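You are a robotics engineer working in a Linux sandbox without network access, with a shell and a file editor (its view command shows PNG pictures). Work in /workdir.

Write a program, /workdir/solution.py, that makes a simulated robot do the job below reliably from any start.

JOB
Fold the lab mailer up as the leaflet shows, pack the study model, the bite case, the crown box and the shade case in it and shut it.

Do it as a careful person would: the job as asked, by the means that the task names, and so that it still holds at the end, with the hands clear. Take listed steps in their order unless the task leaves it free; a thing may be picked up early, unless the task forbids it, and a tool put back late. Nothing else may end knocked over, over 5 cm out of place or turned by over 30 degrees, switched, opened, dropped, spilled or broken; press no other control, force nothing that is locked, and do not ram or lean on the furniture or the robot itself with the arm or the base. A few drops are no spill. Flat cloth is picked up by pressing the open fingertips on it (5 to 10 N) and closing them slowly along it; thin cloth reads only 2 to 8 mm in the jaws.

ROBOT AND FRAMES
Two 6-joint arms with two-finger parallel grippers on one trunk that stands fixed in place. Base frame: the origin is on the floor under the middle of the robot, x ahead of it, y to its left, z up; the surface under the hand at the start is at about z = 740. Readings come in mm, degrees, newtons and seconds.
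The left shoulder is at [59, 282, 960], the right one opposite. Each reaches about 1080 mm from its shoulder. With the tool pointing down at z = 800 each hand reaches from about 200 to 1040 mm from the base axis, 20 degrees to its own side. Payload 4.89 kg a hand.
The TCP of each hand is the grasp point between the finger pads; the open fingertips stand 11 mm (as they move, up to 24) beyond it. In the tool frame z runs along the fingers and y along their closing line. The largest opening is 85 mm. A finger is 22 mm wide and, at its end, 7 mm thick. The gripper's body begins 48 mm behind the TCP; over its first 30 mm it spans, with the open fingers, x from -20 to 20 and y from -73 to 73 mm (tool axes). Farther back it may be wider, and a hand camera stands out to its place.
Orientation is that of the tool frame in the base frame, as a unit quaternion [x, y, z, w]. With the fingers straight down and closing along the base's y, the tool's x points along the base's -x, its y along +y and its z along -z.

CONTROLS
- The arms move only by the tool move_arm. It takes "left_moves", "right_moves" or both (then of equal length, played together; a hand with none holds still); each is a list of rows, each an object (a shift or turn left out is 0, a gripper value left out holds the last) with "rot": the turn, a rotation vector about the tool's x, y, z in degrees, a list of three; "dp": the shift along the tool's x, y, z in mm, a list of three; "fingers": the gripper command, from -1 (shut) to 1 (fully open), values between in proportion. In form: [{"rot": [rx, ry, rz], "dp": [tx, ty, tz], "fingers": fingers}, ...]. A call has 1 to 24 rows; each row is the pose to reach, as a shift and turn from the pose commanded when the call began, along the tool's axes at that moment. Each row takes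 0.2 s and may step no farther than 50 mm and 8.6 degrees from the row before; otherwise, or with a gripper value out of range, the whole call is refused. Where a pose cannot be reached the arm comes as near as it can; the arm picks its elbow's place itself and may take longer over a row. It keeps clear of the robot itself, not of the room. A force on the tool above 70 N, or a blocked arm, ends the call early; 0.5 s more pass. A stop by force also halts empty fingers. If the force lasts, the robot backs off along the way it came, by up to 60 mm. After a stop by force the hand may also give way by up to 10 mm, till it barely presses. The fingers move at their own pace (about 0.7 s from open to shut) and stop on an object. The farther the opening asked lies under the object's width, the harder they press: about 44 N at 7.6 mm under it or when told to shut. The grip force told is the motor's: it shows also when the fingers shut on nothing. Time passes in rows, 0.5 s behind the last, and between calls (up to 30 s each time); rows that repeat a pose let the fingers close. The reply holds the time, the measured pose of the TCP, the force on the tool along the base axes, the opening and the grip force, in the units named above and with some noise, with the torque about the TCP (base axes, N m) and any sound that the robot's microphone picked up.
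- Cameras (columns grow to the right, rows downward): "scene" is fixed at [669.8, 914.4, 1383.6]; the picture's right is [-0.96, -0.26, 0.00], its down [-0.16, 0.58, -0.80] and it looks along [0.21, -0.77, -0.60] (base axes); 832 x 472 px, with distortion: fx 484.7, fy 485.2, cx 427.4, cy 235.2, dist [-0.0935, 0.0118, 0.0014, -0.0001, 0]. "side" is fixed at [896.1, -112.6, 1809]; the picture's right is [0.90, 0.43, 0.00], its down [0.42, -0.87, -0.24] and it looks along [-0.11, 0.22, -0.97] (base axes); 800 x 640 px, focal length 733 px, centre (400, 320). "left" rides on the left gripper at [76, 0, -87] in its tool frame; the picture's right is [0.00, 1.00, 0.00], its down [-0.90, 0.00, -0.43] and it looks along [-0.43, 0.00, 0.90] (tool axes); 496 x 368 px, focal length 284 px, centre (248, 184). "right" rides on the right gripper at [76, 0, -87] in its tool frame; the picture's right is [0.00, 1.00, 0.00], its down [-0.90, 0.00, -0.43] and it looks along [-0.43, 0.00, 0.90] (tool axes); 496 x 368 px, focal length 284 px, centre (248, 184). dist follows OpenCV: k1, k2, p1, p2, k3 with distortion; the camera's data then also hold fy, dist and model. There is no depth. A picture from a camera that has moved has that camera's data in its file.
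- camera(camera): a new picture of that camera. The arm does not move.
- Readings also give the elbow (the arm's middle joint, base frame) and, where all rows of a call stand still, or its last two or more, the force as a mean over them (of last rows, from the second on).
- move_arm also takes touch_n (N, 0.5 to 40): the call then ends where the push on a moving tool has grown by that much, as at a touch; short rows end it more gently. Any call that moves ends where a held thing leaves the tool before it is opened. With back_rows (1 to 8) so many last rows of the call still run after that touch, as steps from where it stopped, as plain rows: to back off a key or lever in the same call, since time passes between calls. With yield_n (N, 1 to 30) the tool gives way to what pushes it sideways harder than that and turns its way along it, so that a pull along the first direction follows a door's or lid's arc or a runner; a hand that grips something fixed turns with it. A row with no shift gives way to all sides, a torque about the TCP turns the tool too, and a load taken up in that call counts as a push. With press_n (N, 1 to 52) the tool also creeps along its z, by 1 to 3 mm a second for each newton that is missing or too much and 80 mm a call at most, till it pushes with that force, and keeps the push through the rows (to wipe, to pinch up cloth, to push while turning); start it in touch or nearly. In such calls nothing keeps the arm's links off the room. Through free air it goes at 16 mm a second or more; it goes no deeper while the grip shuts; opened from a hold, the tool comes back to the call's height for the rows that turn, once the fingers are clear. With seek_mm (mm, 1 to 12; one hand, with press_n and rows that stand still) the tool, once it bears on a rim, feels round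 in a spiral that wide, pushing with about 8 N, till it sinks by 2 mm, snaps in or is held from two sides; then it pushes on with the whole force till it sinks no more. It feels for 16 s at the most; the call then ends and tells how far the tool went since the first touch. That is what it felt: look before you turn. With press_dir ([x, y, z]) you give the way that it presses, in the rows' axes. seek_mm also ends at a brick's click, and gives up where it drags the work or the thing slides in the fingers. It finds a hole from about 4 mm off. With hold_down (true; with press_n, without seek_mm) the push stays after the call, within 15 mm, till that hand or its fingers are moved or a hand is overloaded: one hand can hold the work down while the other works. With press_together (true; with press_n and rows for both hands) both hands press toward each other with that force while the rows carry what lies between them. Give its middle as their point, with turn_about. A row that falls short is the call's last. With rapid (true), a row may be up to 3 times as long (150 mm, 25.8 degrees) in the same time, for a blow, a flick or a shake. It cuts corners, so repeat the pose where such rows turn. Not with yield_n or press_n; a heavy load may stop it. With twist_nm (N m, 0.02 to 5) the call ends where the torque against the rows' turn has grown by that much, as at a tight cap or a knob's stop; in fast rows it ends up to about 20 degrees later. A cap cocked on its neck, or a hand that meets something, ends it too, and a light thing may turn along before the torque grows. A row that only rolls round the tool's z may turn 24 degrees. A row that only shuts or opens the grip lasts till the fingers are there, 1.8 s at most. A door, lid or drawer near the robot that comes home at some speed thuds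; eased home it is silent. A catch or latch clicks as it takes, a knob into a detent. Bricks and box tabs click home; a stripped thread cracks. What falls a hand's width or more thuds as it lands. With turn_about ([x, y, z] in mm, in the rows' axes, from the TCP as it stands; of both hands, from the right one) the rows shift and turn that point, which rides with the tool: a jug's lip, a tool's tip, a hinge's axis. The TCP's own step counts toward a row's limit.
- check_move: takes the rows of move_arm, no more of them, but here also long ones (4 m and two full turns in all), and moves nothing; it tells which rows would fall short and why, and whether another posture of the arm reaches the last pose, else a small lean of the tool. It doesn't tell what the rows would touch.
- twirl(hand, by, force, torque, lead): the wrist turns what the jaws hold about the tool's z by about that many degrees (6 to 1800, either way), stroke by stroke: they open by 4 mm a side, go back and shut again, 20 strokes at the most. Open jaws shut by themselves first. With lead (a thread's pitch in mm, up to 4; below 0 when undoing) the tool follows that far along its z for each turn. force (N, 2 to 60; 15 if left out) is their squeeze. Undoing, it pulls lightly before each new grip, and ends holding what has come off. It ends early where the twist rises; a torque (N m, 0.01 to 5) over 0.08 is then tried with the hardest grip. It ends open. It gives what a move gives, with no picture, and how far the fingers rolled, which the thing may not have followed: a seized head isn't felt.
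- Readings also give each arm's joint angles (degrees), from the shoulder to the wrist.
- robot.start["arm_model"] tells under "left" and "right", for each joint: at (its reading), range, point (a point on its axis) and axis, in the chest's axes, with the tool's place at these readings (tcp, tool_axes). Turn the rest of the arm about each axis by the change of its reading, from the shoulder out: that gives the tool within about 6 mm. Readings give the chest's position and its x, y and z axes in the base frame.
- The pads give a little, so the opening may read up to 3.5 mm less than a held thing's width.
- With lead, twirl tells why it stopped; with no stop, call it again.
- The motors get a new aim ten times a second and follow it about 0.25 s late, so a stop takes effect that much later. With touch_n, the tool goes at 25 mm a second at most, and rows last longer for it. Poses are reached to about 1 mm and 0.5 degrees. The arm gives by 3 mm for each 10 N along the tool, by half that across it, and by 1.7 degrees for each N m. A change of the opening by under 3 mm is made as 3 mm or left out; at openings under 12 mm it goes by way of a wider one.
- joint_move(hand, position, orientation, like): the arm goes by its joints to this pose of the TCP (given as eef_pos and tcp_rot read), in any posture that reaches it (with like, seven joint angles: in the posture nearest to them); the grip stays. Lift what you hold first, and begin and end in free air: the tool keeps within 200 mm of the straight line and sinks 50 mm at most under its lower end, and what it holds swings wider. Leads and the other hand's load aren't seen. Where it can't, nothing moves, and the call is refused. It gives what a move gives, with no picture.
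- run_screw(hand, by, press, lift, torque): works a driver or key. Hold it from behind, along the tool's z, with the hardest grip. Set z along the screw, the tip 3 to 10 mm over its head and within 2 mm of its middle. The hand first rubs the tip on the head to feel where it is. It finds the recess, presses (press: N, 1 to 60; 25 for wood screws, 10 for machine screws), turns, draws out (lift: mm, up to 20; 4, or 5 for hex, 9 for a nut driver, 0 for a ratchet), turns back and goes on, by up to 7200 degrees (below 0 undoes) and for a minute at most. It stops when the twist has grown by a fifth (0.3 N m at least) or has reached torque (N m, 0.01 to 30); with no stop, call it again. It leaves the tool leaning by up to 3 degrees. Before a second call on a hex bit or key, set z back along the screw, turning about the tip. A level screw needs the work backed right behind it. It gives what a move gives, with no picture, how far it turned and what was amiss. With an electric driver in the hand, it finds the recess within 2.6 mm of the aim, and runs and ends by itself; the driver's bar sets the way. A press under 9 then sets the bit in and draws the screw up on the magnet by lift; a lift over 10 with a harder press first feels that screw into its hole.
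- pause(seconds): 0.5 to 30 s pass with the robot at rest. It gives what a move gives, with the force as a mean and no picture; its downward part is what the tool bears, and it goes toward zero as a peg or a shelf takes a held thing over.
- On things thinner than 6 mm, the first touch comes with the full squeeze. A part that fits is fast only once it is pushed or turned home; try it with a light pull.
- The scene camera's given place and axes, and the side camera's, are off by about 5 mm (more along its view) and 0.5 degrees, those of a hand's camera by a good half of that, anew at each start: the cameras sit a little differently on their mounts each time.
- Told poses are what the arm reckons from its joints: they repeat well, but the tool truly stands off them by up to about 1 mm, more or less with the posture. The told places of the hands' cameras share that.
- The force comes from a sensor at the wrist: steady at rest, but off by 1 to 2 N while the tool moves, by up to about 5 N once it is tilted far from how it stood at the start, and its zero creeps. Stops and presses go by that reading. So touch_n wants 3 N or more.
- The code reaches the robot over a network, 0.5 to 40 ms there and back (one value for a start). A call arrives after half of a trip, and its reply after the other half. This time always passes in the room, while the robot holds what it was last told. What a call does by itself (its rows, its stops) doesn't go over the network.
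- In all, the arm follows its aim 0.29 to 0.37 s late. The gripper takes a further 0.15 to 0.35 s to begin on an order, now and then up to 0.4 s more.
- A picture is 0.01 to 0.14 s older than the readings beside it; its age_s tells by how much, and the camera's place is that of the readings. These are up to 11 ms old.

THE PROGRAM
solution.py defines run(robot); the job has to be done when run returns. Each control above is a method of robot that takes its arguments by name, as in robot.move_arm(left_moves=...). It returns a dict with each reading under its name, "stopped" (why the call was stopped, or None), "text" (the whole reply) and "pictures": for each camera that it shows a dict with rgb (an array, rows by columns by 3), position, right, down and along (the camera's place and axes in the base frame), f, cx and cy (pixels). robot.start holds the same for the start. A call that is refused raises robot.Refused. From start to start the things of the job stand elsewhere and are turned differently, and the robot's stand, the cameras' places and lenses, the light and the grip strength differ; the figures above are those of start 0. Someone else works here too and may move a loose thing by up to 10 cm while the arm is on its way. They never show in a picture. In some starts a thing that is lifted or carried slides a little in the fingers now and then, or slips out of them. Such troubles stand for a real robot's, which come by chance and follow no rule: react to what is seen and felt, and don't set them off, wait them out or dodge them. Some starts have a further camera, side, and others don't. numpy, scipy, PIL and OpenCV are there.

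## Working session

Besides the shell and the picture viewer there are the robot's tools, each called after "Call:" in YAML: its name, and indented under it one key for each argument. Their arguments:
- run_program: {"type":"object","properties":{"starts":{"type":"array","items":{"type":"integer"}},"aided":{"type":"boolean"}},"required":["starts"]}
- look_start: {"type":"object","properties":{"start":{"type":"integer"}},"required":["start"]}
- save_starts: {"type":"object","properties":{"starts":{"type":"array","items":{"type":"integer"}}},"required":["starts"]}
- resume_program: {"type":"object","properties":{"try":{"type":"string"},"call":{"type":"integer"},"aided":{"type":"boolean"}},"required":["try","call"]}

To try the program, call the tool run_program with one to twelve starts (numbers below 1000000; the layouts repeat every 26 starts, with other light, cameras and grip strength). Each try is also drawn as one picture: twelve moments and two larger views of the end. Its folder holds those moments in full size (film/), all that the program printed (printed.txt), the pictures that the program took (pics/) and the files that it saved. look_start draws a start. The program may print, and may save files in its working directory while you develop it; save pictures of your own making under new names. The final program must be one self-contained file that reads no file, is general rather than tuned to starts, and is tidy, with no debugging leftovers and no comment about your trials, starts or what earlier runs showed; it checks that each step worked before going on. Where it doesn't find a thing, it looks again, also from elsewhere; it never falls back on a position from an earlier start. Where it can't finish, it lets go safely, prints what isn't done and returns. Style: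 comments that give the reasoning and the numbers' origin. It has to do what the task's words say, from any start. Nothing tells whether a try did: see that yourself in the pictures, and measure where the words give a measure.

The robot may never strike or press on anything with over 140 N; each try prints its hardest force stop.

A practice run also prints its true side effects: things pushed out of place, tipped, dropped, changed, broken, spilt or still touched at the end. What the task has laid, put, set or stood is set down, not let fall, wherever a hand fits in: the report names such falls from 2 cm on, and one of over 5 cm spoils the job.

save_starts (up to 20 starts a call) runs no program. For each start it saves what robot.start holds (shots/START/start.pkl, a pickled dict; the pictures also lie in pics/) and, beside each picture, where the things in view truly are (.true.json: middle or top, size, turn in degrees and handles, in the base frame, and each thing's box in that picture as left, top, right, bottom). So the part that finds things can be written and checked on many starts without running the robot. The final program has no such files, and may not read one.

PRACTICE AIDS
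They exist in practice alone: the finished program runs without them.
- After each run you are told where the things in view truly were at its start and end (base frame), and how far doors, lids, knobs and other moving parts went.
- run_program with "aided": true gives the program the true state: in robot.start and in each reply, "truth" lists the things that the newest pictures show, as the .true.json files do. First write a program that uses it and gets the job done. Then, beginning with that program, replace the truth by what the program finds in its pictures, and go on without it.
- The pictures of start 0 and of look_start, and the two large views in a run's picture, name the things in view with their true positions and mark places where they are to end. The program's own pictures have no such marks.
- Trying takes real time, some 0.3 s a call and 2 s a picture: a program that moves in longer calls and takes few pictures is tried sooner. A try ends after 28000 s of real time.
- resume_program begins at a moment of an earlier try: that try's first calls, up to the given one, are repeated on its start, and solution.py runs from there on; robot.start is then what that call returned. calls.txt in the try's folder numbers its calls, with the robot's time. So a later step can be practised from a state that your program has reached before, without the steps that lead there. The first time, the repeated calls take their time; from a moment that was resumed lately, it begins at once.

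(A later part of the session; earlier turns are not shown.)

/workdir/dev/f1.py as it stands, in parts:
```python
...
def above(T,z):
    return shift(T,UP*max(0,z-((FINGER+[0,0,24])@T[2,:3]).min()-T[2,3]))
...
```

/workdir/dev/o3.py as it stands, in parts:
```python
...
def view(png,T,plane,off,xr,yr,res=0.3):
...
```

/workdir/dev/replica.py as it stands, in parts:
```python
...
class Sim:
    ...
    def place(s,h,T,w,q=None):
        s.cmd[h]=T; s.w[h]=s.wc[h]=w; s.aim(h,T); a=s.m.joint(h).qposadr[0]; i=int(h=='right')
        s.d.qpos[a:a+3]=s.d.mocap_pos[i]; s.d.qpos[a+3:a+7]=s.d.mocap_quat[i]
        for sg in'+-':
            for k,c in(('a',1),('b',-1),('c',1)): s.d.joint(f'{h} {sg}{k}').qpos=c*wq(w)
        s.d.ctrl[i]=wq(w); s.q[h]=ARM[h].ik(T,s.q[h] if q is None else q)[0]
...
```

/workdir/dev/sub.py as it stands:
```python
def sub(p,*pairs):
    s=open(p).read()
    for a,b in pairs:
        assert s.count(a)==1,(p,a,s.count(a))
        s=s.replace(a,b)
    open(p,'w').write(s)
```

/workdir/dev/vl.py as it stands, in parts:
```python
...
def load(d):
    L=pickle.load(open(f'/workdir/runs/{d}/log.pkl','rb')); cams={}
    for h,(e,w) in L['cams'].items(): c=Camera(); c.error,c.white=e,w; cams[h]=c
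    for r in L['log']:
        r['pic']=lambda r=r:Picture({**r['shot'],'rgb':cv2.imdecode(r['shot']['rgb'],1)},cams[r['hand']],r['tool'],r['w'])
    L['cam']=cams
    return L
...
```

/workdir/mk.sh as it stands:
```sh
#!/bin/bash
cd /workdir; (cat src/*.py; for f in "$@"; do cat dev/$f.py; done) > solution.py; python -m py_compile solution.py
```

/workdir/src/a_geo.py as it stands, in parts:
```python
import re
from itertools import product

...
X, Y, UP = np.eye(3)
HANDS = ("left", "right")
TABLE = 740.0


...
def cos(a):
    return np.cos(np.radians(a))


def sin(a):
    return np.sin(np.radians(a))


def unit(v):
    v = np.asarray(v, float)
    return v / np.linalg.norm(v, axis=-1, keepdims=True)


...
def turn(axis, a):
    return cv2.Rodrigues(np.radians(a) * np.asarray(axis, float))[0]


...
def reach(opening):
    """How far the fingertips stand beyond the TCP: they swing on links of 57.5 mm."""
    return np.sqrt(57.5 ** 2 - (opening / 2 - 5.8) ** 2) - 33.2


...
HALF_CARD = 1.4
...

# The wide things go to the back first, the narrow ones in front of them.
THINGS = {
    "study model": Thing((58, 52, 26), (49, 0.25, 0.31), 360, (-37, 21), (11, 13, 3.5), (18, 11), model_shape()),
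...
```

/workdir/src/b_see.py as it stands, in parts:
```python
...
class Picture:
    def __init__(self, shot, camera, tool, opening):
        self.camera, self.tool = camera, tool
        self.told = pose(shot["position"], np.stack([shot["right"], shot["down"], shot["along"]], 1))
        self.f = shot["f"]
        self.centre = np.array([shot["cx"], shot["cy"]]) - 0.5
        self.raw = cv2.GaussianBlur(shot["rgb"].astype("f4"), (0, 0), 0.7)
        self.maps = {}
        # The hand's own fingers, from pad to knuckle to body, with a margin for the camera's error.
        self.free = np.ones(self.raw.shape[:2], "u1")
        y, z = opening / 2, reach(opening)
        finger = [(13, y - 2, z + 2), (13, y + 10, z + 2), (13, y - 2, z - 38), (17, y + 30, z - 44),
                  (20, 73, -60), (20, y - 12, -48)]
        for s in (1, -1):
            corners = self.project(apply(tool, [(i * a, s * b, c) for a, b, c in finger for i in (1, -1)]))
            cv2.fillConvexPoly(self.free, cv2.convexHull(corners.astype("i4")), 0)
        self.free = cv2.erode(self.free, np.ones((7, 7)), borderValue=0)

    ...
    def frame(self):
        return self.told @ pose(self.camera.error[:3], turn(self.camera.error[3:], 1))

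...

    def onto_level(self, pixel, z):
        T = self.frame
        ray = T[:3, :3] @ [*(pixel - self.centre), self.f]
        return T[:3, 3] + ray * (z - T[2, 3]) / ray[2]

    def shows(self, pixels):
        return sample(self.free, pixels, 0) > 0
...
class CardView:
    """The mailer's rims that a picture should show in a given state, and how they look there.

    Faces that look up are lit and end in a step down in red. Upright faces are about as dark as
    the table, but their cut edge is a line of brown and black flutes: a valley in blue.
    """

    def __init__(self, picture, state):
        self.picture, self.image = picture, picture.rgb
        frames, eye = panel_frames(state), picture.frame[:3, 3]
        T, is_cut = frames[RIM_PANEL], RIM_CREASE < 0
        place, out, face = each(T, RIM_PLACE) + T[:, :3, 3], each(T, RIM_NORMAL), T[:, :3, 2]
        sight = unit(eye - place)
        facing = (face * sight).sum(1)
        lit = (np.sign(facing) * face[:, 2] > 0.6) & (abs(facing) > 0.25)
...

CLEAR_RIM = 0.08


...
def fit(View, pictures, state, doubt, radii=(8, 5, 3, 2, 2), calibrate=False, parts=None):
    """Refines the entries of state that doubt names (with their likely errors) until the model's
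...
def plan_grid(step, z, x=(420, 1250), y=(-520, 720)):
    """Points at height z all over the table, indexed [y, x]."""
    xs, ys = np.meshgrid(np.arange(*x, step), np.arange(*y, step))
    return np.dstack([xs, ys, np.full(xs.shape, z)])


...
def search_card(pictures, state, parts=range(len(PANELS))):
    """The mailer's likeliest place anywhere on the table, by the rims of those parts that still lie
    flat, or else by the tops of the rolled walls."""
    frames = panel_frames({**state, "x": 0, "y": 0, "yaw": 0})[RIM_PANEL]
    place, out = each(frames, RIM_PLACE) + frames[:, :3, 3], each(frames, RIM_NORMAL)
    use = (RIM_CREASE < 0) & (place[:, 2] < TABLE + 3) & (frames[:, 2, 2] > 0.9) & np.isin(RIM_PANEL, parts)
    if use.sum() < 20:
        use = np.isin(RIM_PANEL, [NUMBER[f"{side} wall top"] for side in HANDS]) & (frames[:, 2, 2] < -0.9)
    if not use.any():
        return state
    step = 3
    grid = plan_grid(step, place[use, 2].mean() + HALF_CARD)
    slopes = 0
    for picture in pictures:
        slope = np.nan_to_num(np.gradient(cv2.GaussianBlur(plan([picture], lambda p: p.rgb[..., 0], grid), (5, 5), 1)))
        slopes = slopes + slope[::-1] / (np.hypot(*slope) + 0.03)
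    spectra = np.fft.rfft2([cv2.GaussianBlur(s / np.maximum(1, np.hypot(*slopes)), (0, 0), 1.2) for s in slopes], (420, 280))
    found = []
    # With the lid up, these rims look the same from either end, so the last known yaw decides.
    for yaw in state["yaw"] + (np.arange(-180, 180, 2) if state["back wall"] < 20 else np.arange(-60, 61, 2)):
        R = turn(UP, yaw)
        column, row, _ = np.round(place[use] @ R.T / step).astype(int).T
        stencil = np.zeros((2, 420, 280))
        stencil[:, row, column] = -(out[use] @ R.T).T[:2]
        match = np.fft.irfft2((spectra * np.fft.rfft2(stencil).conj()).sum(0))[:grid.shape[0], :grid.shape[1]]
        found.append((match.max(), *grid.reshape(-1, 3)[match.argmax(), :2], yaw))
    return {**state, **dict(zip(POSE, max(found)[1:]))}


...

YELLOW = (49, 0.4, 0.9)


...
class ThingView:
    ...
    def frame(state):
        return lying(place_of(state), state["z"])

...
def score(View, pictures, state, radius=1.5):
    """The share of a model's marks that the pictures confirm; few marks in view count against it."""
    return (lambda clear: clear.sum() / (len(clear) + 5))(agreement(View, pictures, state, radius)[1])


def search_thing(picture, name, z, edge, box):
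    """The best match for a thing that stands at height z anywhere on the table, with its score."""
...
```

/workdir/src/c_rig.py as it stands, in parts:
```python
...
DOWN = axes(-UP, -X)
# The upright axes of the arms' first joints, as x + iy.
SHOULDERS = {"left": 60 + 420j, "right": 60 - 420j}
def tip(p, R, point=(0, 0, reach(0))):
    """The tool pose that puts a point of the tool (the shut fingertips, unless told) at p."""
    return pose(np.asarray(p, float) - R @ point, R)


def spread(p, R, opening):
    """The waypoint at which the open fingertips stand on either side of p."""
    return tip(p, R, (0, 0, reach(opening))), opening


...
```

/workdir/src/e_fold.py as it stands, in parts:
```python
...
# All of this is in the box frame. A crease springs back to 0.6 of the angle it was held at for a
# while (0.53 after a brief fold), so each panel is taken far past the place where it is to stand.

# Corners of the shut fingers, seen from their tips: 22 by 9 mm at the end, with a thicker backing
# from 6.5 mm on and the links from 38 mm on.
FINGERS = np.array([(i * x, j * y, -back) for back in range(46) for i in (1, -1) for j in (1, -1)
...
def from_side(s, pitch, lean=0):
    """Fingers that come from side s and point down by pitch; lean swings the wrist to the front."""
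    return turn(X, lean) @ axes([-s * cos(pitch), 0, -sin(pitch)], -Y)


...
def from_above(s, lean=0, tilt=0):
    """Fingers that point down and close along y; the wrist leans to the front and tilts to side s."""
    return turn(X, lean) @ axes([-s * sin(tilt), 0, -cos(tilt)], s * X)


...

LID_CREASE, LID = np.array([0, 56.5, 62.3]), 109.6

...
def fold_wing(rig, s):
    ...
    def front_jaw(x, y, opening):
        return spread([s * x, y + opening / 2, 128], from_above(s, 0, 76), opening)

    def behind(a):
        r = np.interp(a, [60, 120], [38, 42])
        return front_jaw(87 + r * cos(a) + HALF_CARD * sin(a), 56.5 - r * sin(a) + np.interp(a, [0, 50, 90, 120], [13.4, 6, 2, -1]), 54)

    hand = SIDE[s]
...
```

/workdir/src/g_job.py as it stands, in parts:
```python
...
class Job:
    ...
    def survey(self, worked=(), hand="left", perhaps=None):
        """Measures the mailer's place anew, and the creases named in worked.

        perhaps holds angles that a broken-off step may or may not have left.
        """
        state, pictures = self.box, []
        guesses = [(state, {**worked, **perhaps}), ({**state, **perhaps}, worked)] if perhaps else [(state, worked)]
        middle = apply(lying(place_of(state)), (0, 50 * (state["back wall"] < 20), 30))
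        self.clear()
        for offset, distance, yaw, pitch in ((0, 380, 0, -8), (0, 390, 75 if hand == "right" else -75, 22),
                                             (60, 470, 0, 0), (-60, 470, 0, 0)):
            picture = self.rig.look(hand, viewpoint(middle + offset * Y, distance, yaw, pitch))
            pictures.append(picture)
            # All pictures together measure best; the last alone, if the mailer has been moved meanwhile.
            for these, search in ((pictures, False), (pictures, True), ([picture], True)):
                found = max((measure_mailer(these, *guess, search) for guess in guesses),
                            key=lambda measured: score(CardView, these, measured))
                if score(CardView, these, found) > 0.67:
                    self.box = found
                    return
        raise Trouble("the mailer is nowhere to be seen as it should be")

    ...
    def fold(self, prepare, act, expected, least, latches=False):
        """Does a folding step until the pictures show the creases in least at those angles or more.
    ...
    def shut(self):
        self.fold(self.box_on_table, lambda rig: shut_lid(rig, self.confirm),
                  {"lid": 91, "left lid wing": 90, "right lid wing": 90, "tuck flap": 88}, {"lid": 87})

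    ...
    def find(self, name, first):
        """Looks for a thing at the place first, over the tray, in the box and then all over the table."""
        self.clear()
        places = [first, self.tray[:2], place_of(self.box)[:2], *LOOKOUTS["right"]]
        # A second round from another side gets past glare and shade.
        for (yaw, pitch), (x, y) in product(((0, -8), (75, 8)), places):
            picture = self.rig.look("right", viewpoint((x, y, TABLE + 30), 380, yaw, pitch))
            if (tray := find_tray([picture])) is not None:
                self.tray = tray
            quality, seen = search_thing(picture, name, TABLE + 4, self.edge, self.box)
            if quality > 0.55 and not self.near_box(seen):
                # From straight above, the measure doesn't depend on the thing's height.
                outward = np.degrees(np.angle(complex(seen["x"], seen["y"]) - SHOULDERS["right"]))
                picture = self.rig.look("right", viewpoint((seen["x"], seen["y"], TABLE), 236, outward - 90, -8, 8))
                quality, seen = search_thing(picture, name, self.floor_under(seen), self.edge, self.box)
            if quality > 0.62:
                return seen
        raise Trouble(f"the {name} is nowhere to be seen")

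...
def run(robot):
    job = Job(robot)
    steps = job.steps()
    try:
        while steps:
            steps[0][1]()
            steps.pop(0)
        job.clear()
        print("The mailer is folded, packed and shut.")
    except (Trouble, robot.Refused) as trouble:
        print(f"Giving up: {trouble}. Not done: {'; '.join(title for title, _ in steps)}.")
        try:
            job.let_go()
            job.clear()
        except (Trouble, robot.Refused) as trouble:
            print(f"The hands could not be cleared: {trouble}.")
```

```bash
cd /workdir && cat > /tmp/q1.py <<'EOF'
import sys,os
exec(open('/workdir/dev/vl.py').read())
import collections
res=collections.defaultdict(list); false=[]
ds=sorted(os.path.basename(d) for d in glob.glob('/workdir/runs/04[37]_start*'))[int(sys.argv[1])::2]
for d in ds:
    L=load(d); cnt=collections.Counter()
    for r in L['log']:
        if r['tag']!='find': continue
        n=r['name']; p=r['pic']()
        high=p.frame[2,3]>1050
        q,s=search_thing(p,n,TABLE+4 if high else TABLE+6,L['edge'],r['box'])
        if s is None: res[n,'none'].append((0,d)); continue
        inbox=np.hypot(s['x']-r['box']['x'],s['y']-r['box']['y'])<110
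        res[n,'box' if inbox else 'high' if high else 'close'].append((round(q,2),d[-3:]))
for k in sorted(res): print(k,len(res[k]),[(float(a),b) for a,b in sorted(res[k])[:5]])
EOF
(python /tmp/q1.py 0 > /tmp/q1a.txt &  python /tmp/q1.py 1 > /tmp/q1b.txt; wait); cat /tmp/q1a.txt /tmp/q1b.txt
```

```text
('bite case', 'box') 10 [(0.8199999928474426, '113'), (0.8899999856948853, '111'), (0.8999999761581421, '127'), (0.8999999761581421, '129'), (0.9100000262260437, '121')]
('bite case', 'close') 12 [(0.9200000166893005, '111'), (0.9200000166893005, '113'), (0.9200000166893005, '113'), (0.9200000166893005, '115'), (0.9200000166893005, '117')]
('bite case', 'high') 12 [(0.8199999928474426, '123'), (0.8399999737739563, '113'), (0.9200000166893005, '111'), (0.9200000166893005, '113'), (0.9200000166893005, '115')]
('crown box', 'box') 10 [(0.8399999737739563, '121'), (0.8700000047683716, '113'), (0.9100000262260437, '129'), (0.9200000166893005, '111'), (0.9200000166893005, '115')]
('crown box', 'close') 10 [(0.9200000166893005, '111'), (0.9200000166893005, '113'), (0.9200000166893005, '115'), (0.9200000166893005, '117'), (0.9200000166893005, '119')]
('crown box', 'high') 10 [(0.9200000166893005, '111'), (0.9200000166893005, '113'), (0.9200000166893005, '115'), (0.9200000166893005, '117'), (0.9200000166893005, '119')]
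('shade case', 'box') 11 [(0.5099999904632568, '121'), (0.7300000190734863, '117'), (0.7699999809265137, '111'), (0.8100000023841858, '121'), (0.8199999928474426, '123')]
('shade case', 'close') 12 [(0.9200000166893005, '111'), (0.9200000166893005, '113'), (0.9200000166893005, '115'), (0.9200000166893005, '117'), (0.9200000166893005, '119')]
('shade case', 'high') 13 [(0.9100000262260437, '119'), (0.9100000262260437, '131'), (0.9200000166893005, '111'), (0.9200000166893005, '113'), (0.9200000166893005, '115')]
('study model', 'box') 10 [(0.9200000166893005, '111'), (0.9200000166893005, '113'), (0.9200000166893005, '115'), (0.9200000166893005, '117'), (0.9200000166893005, '119')]
('study model', 'close') 21 [(0.9200000166893005, '109'), (0.9200000166893005, '111'), (0.9200000166893005, '113'), (0.9200000166893005, '115'), (0.9200000166893005, '115')]
('study model', 'high') 21 [(0.75, '131'), (0.8999999761581421, '119'), (0.9200000166893005, '109'), (0.9200000166893005, '111'), (0.9200000166893005, '113')]
('study model', 'none') 7 [(0.0, '047_start125'), (0.0, '047_start125'), (0.0, '047_start125'), (0.0, '047_start125'), (0.0, '047_start125')]
('bite case', 'box') 12 [(0.8399999737739563, '114'), (0.8700000047683716, '112'), (0.8999999761581421, '116'), (0.8999999761581421, '126'), (0.9100000262260437, '124')]
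('bite case', 'close') 13 [(0.9200000166893005, '110'), (0.9200000166893005, '112'), (0.9200000166893005, '114'), (0.9200000166893005, '116'), (0.9200000166893005, '118')]
('bite case', 'high') 14 [(0.8999999761581421, '122'), (0.9200000166893005, '110'), (0.9200000166893005, '112'), (0.9200000166893005, '114'), (0.9200000166893005, '116')]
('crown box', 'box') 12 [(0.7799999713897705, '110'), (0.8199999928474426, '114'), (0.8799999952316284, '122'), (0.8999999761581421, '112'), (0.8999999761581421, '130')]
('crown box', 'close') 13 [(0.9200000166893005, '110'), (0.9200000166893005, '112'), (0.9200000166893005, '114'), (0.9200000166893005, '116'), (0.9200000166893005, '118')]
('crown box', 'high') 14 [(0.9200000166893005, '110'), (0.9200000166893005, '112'), (0.9200000166893005, '114'), (0.9200000166893005, '116'), (0.9200000166893005, '118')]
('crown box', 'none') 1 [(0.0, '047_start126')]
('shade case', 'box') 13 [(0.7400000095367432, '110'), (0.7400000095367432, '124'), (0.8199999928474426, '114'), (0.8199999928474426, '132'), (0.8299999833106995, '124')]
('shade case', 'close') 13 [(0.7599999904632568, '120'), (0.800000011920929, '110'), (0.8199999928474426, '118'), (0.8199999928474426, '128'), (0.8399999737739563, '124')]
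('shade case', 'high') 13 [(0.8299999833106995, '110'), (0.8700000047683716, '120'), (0.8899999856948853, '126'), (0.8999999761581421, '110'), (0.9100000262260437, '128')]
('shade case', 'none') 1 [(0.0, '047_start124')]
('study model', 'box') 12 [(0.9100000262260437, '118'), (0.9200000166893005, '110'), (0.9200000166893005, '112'), (0.9200000166893005, '114'), (0.9200000166893005, '116')]
('study model', 'close') 14 [(0.9100000262260437, '114'), (0.9200000166893005, '110'), (0.9200000166893005, '112'), (0.9200000166893005, '112'), (0.9200000166893005, '116')]
('study model', 'high') 14 [(0.7799999713897705, '130'), (0.9100000262260437, '118'), (0.9200000166893005, '110'), (0.9200000166893005, '112'), (0.9200000166893005, '112')]
('study model', 'none') 1 [(0.0, '043_start112')]
```

```bash
cd /workdir && awk 'length>120{print FILENAME":"FNR": "length": "$0}' src/*.py; python -m pyflakes --version 2>&1 | head -1
```

```text
src/a_geo.py:189: 121:     return np.array([((length / 2 - 7) * np.sign(cos(a)) + r * cos(a), (width / 2 - 7) * np.sign(sin(a)) + r * sin(a), z)
src/b_see.py:231: 125:     spectra = np.fft.rfft2([cv2.GaussianBlur(s / np.maximum(1, np.hypot(*slopes)), (0, 0), 1.2) for s in slopes], (420, 280))
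src/d_slide.py:23: 121:     return places[..., :1] + 1j * places[..., 1:2] + np.exp(1j * np.radians(places[..., 2:])) * (points[:, :2] @ (1, 1j))
src/e_fold.py:62: 121:     """The left finger starts far out on the lid, where the lever is long, and comes in to the wall for the over-fold."""
src/e_fold.py:165: 138:         R = turn(UP, np.interp(a, [5, 40], [-s * 12, 0])) @ from_side(s, np.interp(a, [20, 90], [35, 25]), np.interp(a, [30, 90], [0, 9]))
src/e_fold.py:170: 126:         return tip([s * point[0], 0, point[1]], from_side(s, pitch, 9), (0, which * s * opening / 2, reach(opening))), opening
src/e_fold.py:177: 126:         """The outer finger stays behind the outer wall. At t = 1 the hand leans so far that its palm meets the roll's top."""
src/e_fold.py:243: 136:         return front_jaw(87 + r * cos(a) + HALF_CARD * sin(a), 56.5 - r * sin(a) + np.interp(a, [0, 50, 90, 120], [13.4, 6, 2, -1]), 54)
src/e_fold.py:294: 127:         return spread(back - unit(across) * opening / 2, from_above(-1, np.degrees(np.arctan2(across[2], across[1]))), opening)
src/g_job.py:42: 123:             self.box = fit(CardView, pictures, self.box, dict(x=30, y=30, yaw=10), (12, 10, 8, 5, 3, 2, 2), calibrate=True)
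python3.13: No module named pyflakes
```

View /workdir/start0/pics/000_side.png

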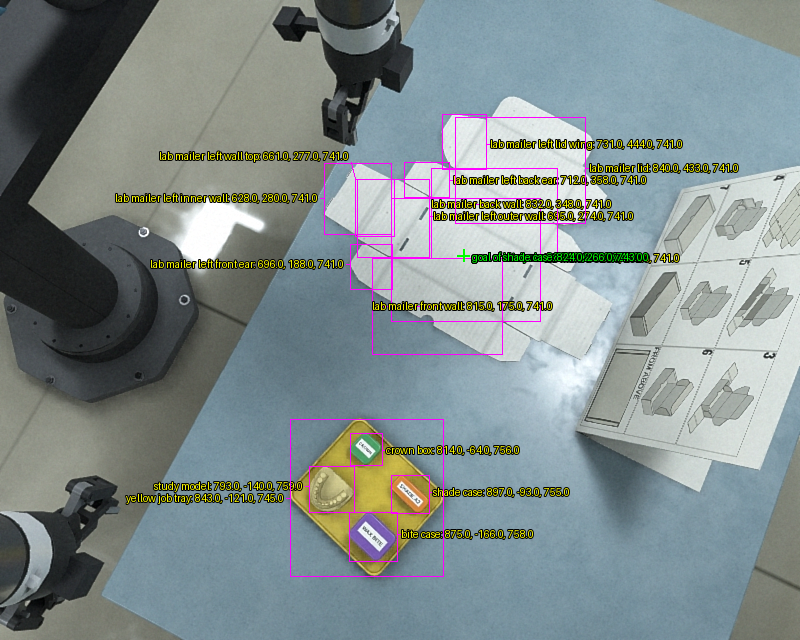

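```bash
cd /workdir; ls shots | head -30 | tr '\n' ' '; ls v pics | head -40 | tr '\n' ' '
```

```text
0 1 10 11 12 13 14 15 16 17 18 19 2 20 21 22 23 24 25 3 4 5 6 7 8 9 pics:  v: a.png b.png m.png o1.txt o2.txt scenes.png sim.png 
```

```bash
cd /workdir && python - <<'EOF'
import cv2,numpy as np,glob,pickle
ims=[]
for s in (0,3,7,12):
    d=pickle.load(open(f'shots/{s}/start.pkl','rb'))
    ims.append(cv2.resize(d['pictures']['scene']['rgb'][...,::-1],(832,472)))
cv2.imwrite('v/a.png',np.vstack([np.hstack(ims[:2]),np.hstack(ims[2:])]))
im=pickle.load(open('shots/0/start.pkl','rb'))['pictures']['side']['rgb'][...,::-1]
cv2.imwrite('v/b.png',cv2.resize(cv2.rotate(im[150:490,560:800].copy(),cv2.ROTATE_90_COUNTERCLOCKWISE),None,fx=3.5,fy=3.5,interpolation=cv2.INTER_CUBIC))
EOF
```

```text
(no output)
```

View /workdir/v/a.png

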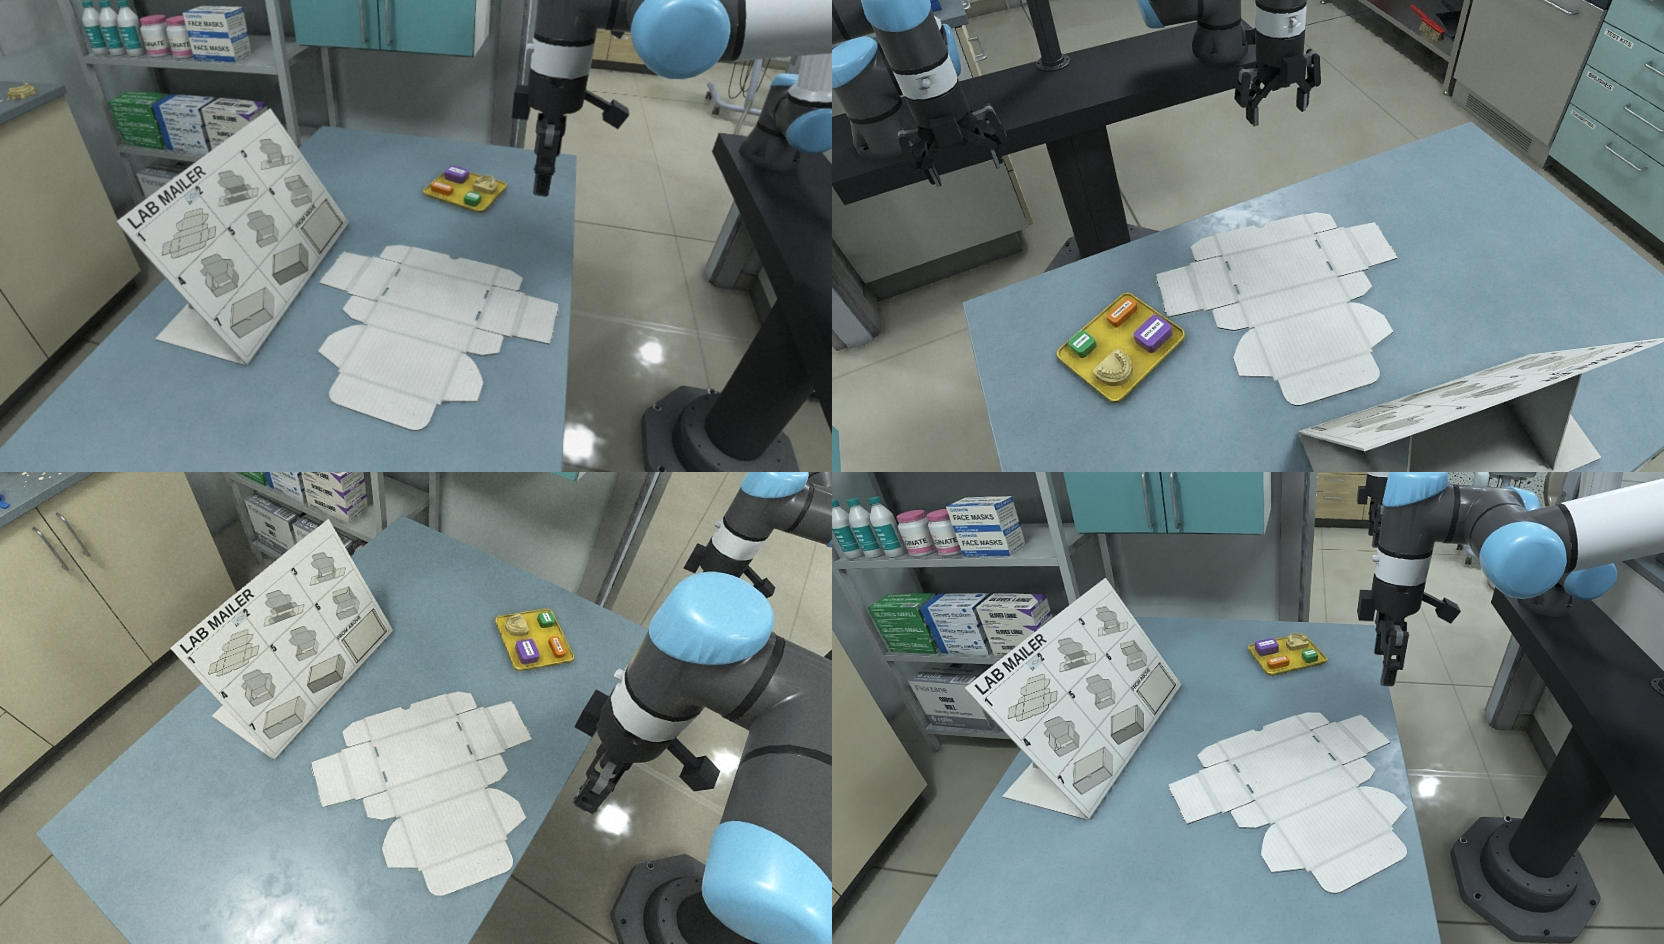

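View /workdir/v/b.png

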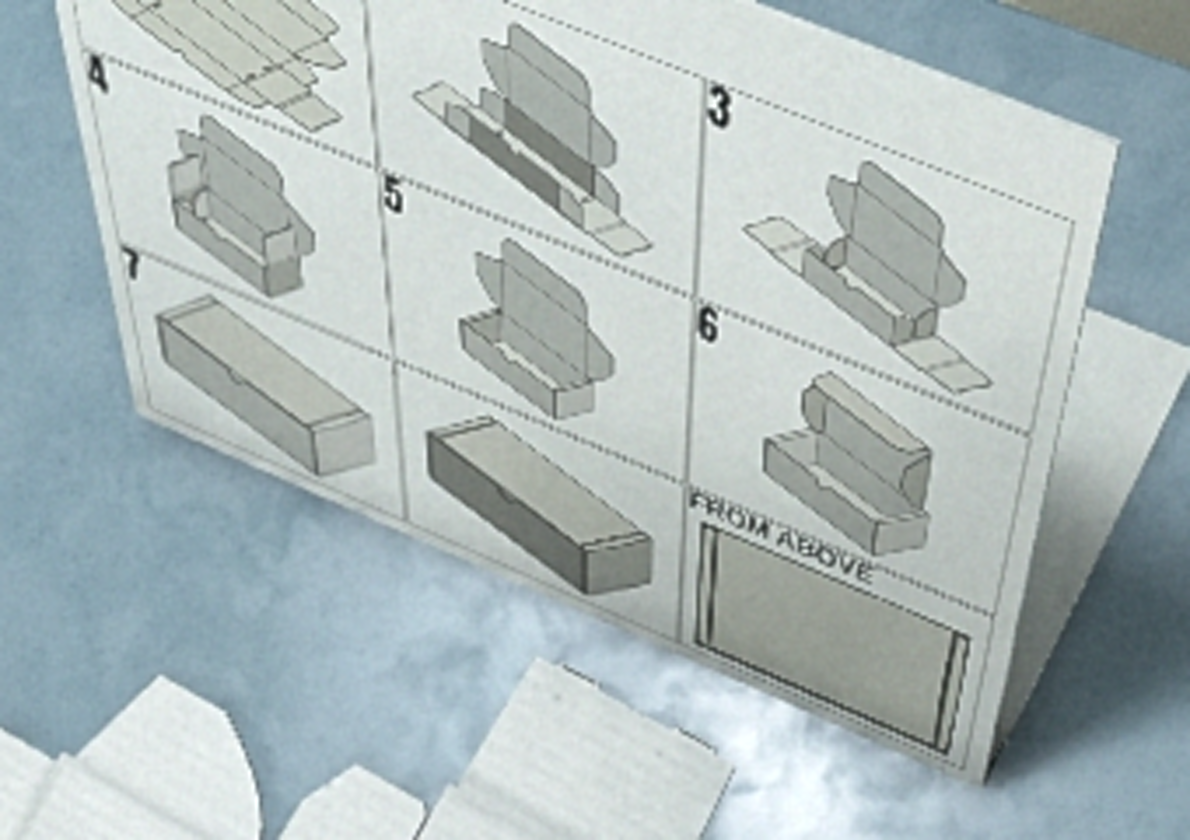

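```bash
cd /workdir && cat > /tmp/e2.py <<'EOF'
import sys; sys.path.insert(0,'/workdir/dev')
from sub import sub
sub('/workdir/src/a_geo.py',
('import re\n','''"""Folds the lab mailer, packs the study model and the three cases in it, and shuts it.

The blank is slid to the table's front edge, where a finger gets under it, and is folded as the
leaflet shows: back and front wall, ears, then the side walls, which roll over the ears and latch.
The right hand packs the things; last, the lid's wings and tuck flap are folded and the lid is shut.

Everything is measured by fitting models of the mailer and the things to the hand cameras' pictures.
Each step is looked at just before the first touch and again afterwards, and is repeated if need be.
Units are mm, degrees and newtons.
"""

import re
'''),
('TABLE = 740.0\n','TABLE = 740.0  # The height of the table\'s top, as the task gives it.\n'),
('''    """How far the fingertips stand beyond the TCP: they swing on links of 57.5 mm."""''',
 '''    """How far the fingertips stand beyond the TCP (11 mm open, 24 shut): they swing on links of 57.5 mm."""'''),
('''    return np.array([((length / 2 - 7) * np.sign(cos(a)) + r * cos(a), (width / 2 - 7) * np.sign(sin(a)) + r * sin(a), z)
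''','''    return np.array([((length / 2 - 7) * np.sign(cos(a)) + r * cos(a),
                      (width / 2 - 7) * np.sign(sin(a)) + r * sin(a), z)
'''),
('''# The wide things go to the back first, the narrow ones in front of them.
''','''# Sizes and colours are measured from pictures, the colours against the card's white. The wide things
# go to the back first, the narrow ones in front of them, with room for a finger at either end.
'''))
sub('/workdir/src/b_see.py',
('''    Faces that look up are lit and end in a step down in red. Upright faces are about as dark as
    the table, but their cut edge is a line of brown and black flutes: a valley in blue.
''','''    Faces that look up are lit and end in a step down in red. Upright faces are about as dark as
    the table, but their cut edge is a line of brown and black flutes: a valley in blue. Where glare
    or shade levels the brightness, card and flutes are still warmer in colour than their background.
'''),
('CLEAR_RIM = 0.08\n',"CLEAR_RIM = 0.08  # A contrast that stands clear of the cameras' grain.\n"),
('''    step = 3
    grid = plan_grid(step, place[use, 2].mean() + HALF_CARD)
''','''    # The rims are correlated with the brightness slopes in a plan view; size holds all of that view.
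    step, size = 3, (420, 280)
    grid = plan_grid(step, place[use, 2].mean() + HALF_CARD)
'''),
('for s in slopes], (420, 280))','for s in slopes], size)'),
('np.zeros((2, 420, 280))','np.zeros((2, *size))'),
('YELLOW = (49, 0.4, 0.9)\n',"YELLOW = (49, 0.4, 0.9)  # The tray has the study model's hue, but is more saturated.\n"))
sub('/workdir/src/c_rig.py',
("# The upright axes of the arms' first joints, as x + iy.","# The upright axes of the arms' first joints (from arm_model), as x + iy."))
sub('/workdir/src/d_slide.py',
('''    return places[..., :1] + 1j * places[..., 1:2] + np.exp(1j * np.radians(places[..., 2:])) * (points[:, :2] @ (1, 1j))
''','''    x, y, yaw = np.split(places, 3, axis=-1)
    return x + 1j * y + np.exp(1j * np.radians(yaw)) * (points[:, :2] @ (1, 1j))
'''))
sub('/workdir/src/e_fold.py',
('''# while (0.53 after a brief fold), so each panel is taken far past the place where it is to stand.
''','''# while (0.53 after a brief fold), so each panel is taken far past the place where it is to stand.
# The paths follow from the blank's measures above. The wrist's angles change along them so that
# the hand's body and its camera clear the table, the standing panels and the other hand.
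'''),
('''"""The left finger starts far out on the lid, where the lever is long, and comes in to the wall for the over-fold."""''',
 '''"""The left finger starts far out on the lid, where the lever is long, and ends on the wall for the over-fold."""'''),
('''        R = turn(UP, np.interp(a, [5, 40], [-s * 12, 0])) @ from_side(s, np.interp(a, [20, 90], [35, 25]), np.interp(a, [30, 90], [0, 9]))
''','''        pitch, lean = np.interp(a, [20, 90], [35, 25]), np.interp(a, [30, 90], [0, 9])
        R = turn(UP, np.interp(a, [5, 40], [-s * 12, 0])) @ from_side(s, pitch, lean)
'''),
('''        return tip([s * point[0], 0, point[1]], from_side(s, pitch, 9), (0, which * s * opening / 2, reach(opening))), opening
''','''        jaw = (0, which * s * opening / 2, reach(opening))
        return tip([s * point[0], 0, point[1]], from_side(s, pitch, 9), jaw), opening
'''),
('''"""The outer finger stays behind the outer wall. At t = 1 the hand leans so far that its palm meets the roll's top."""''',
 '''"""The outer finger stays behind the outer wall. At t = 1 the leaning hand's palm meets the roll's top."""'''),
('''        r = np.interp(a, [60, 120], [38, 42])
        return front_jaw(87 + r * cos(a) + HALF_CARD * sin(a), 56.5 - r * sin(a) + np.interp(a, [0, 50, 90, 120], [13.4, 6, 2, -1]), 54)
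''','''        r, gap = np.interp(a, [60, 120], [38, 42]), np.interp(a, [0, 50, 90, 120], [13.4, 6, 2, -1])
        return front_jaw(87 + r * cos(a) + HALF_CARD * sin(a), 56.5 - r * sin(a) + gap, 54)
'''),
('''        return spread(back - unit(across) * opening / 2, from_above(-1, np.degrees(np.arctan2(across[2], across[1]))), opening)
''','''        lean = np.degrees(np.arctan2(across[2], across[1]))
        return spread(back - unit(across) * opening / 2, from_above(-1, lean), opening)
'''),
('''LID_CREASE, LID = np''','''# The top of the upright back wall, and the lid's length from there to the tuck flap.
LID_CREASE, LID = np'''))
sub('/workdir/src/g_job.py',
('''            self.box = fit(CardView, pictures, self.box, dict(x=30, y=30, yaw=10), (12, 10, 8, 5, 3, 2, 2), calibrate=True)
''','''            self.box = fit(CardView, pictures, self.box, dict(x=30, y=30, yaw=10), (12, 10, 8, 5, 3, 2, 2),
                           calibrate=True)
'''),
('''                if score(CardView, these, found) > 0.67:
''','''                # Chance edges confirm about half of a wrong fit's marks at most.
                if score(CardView, these, found) > 0.67:
'''),
('''            if quality > 0.62:
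''','''            # Another thing of a like colour confirms about half of the outline.
            if quality > 0.62:
'''))
EOF
python /tmp/e2.py && ./mk.sh && awk 'length>120{print FILENAME":"FNR": "length}' solution.py; python - <<'EOF'
import ast,collections
src=open('/workdir/solution.py').read(); t=ast.parse(src)
loads=collections.Counter(n.id for n in ast.walk(t) if isinstance(n,ast.Name) and isinstance(n.ctx,ast.Load))
attrs=collections.Counter(n.attr for n in ast.walk(t) if isinstance(n,ast.Attribute) and isinstance(n.ctx,ast.Load))
for n in ast.walk(t):
    if isinstance(n,(ast.FunctionDef,ast.ClassDef)) and not loads[n.name] and not attrs[n.name]: print('unused def',n.name)
    if isinstance(n,ast.Attribute) and isinstance(n.ctx,ast.Store) and not attrs[n.attr]: print('unused attr',n.attr,n.lineno)
    if isinstance(n,ast.FunctionDef):
        l={m.id for m in ast.walk(n) if isinstance(m,ast.Name) and isinstance(m.ctx,ast.Load)}
        s={m.id for m in ast.walk(n) if isinstance(m,ast.Name) and isinstance(m.ctx,ast.Store)}|{a.arg for a in n.args.args}
        if s-l-{'_','self'}: print(n.name,s-l-{'_','self'})
for n in t.body:
    if isinstance(n,ast.Assign):
        for m in ast.walk(n):
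            if isinstance(m,ast.Name) and isinstance(m.ctx,ast.Store) and not loads[m.id]: print('unused global',m.id)
import builtins
stores={n.id for n in ast.walk(t) if isinstance(n,ast.Name) and isinstance(n.ctx,ast.Store)}|{n.name for n in ast.walk(t) if isinstance(n,(ast.FunctionDef,ast.ClassDef))}|{n.arg for n in ast.walk(t) if isinstance(n,ast.arg)}
print('undefined',set(loads)-stores-set(dir(builtins)))
EOF
```

```text
unused def __init__
unused def __init__
unused def __init__
unused def onto_level
unused def __init__
unused def __init__
unused def __init__
unused def __init__
unused attr tool 250
undefined {'product', 'cv2', 'np', 'Rotation', 'trouble', 're'}
```

```bash
cd /workdir && cat > /tmp/e3.py <<'EOF'
import sys; sys.path.insert(0,'/workdir/dev')
from sub import sub
sub('/workdir/src/b_see.py',
('''    def onto_level(self, pixel, z):
        T = self.frame
        ray = T[:3, :3] @ [*(pixel - self.centre), self.f]
        return T[:3, 3] + ray * (z - T[2, 3]) / ray[2]

''',''),
('self.camera, self.tool = camera, tool','self.camera = camera'))
sub('/workdir/src/g_job.py',
('''    except (Trouble, robot.Refused) as trouble:
        print(f"Giving up''','''    except Exception as trouble:
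        # Whatever stops the job, the hands must not stay on the work.
        print(f"Giving up'''))
EOF
python /tmp/e3.py && ./mk.sh && md5sum solution.py && wc solution.py
```

```text
e3f263464e2b12f7f0d76e96e209e3e8  solution.py
 1569 10447 77301 solution.py
```

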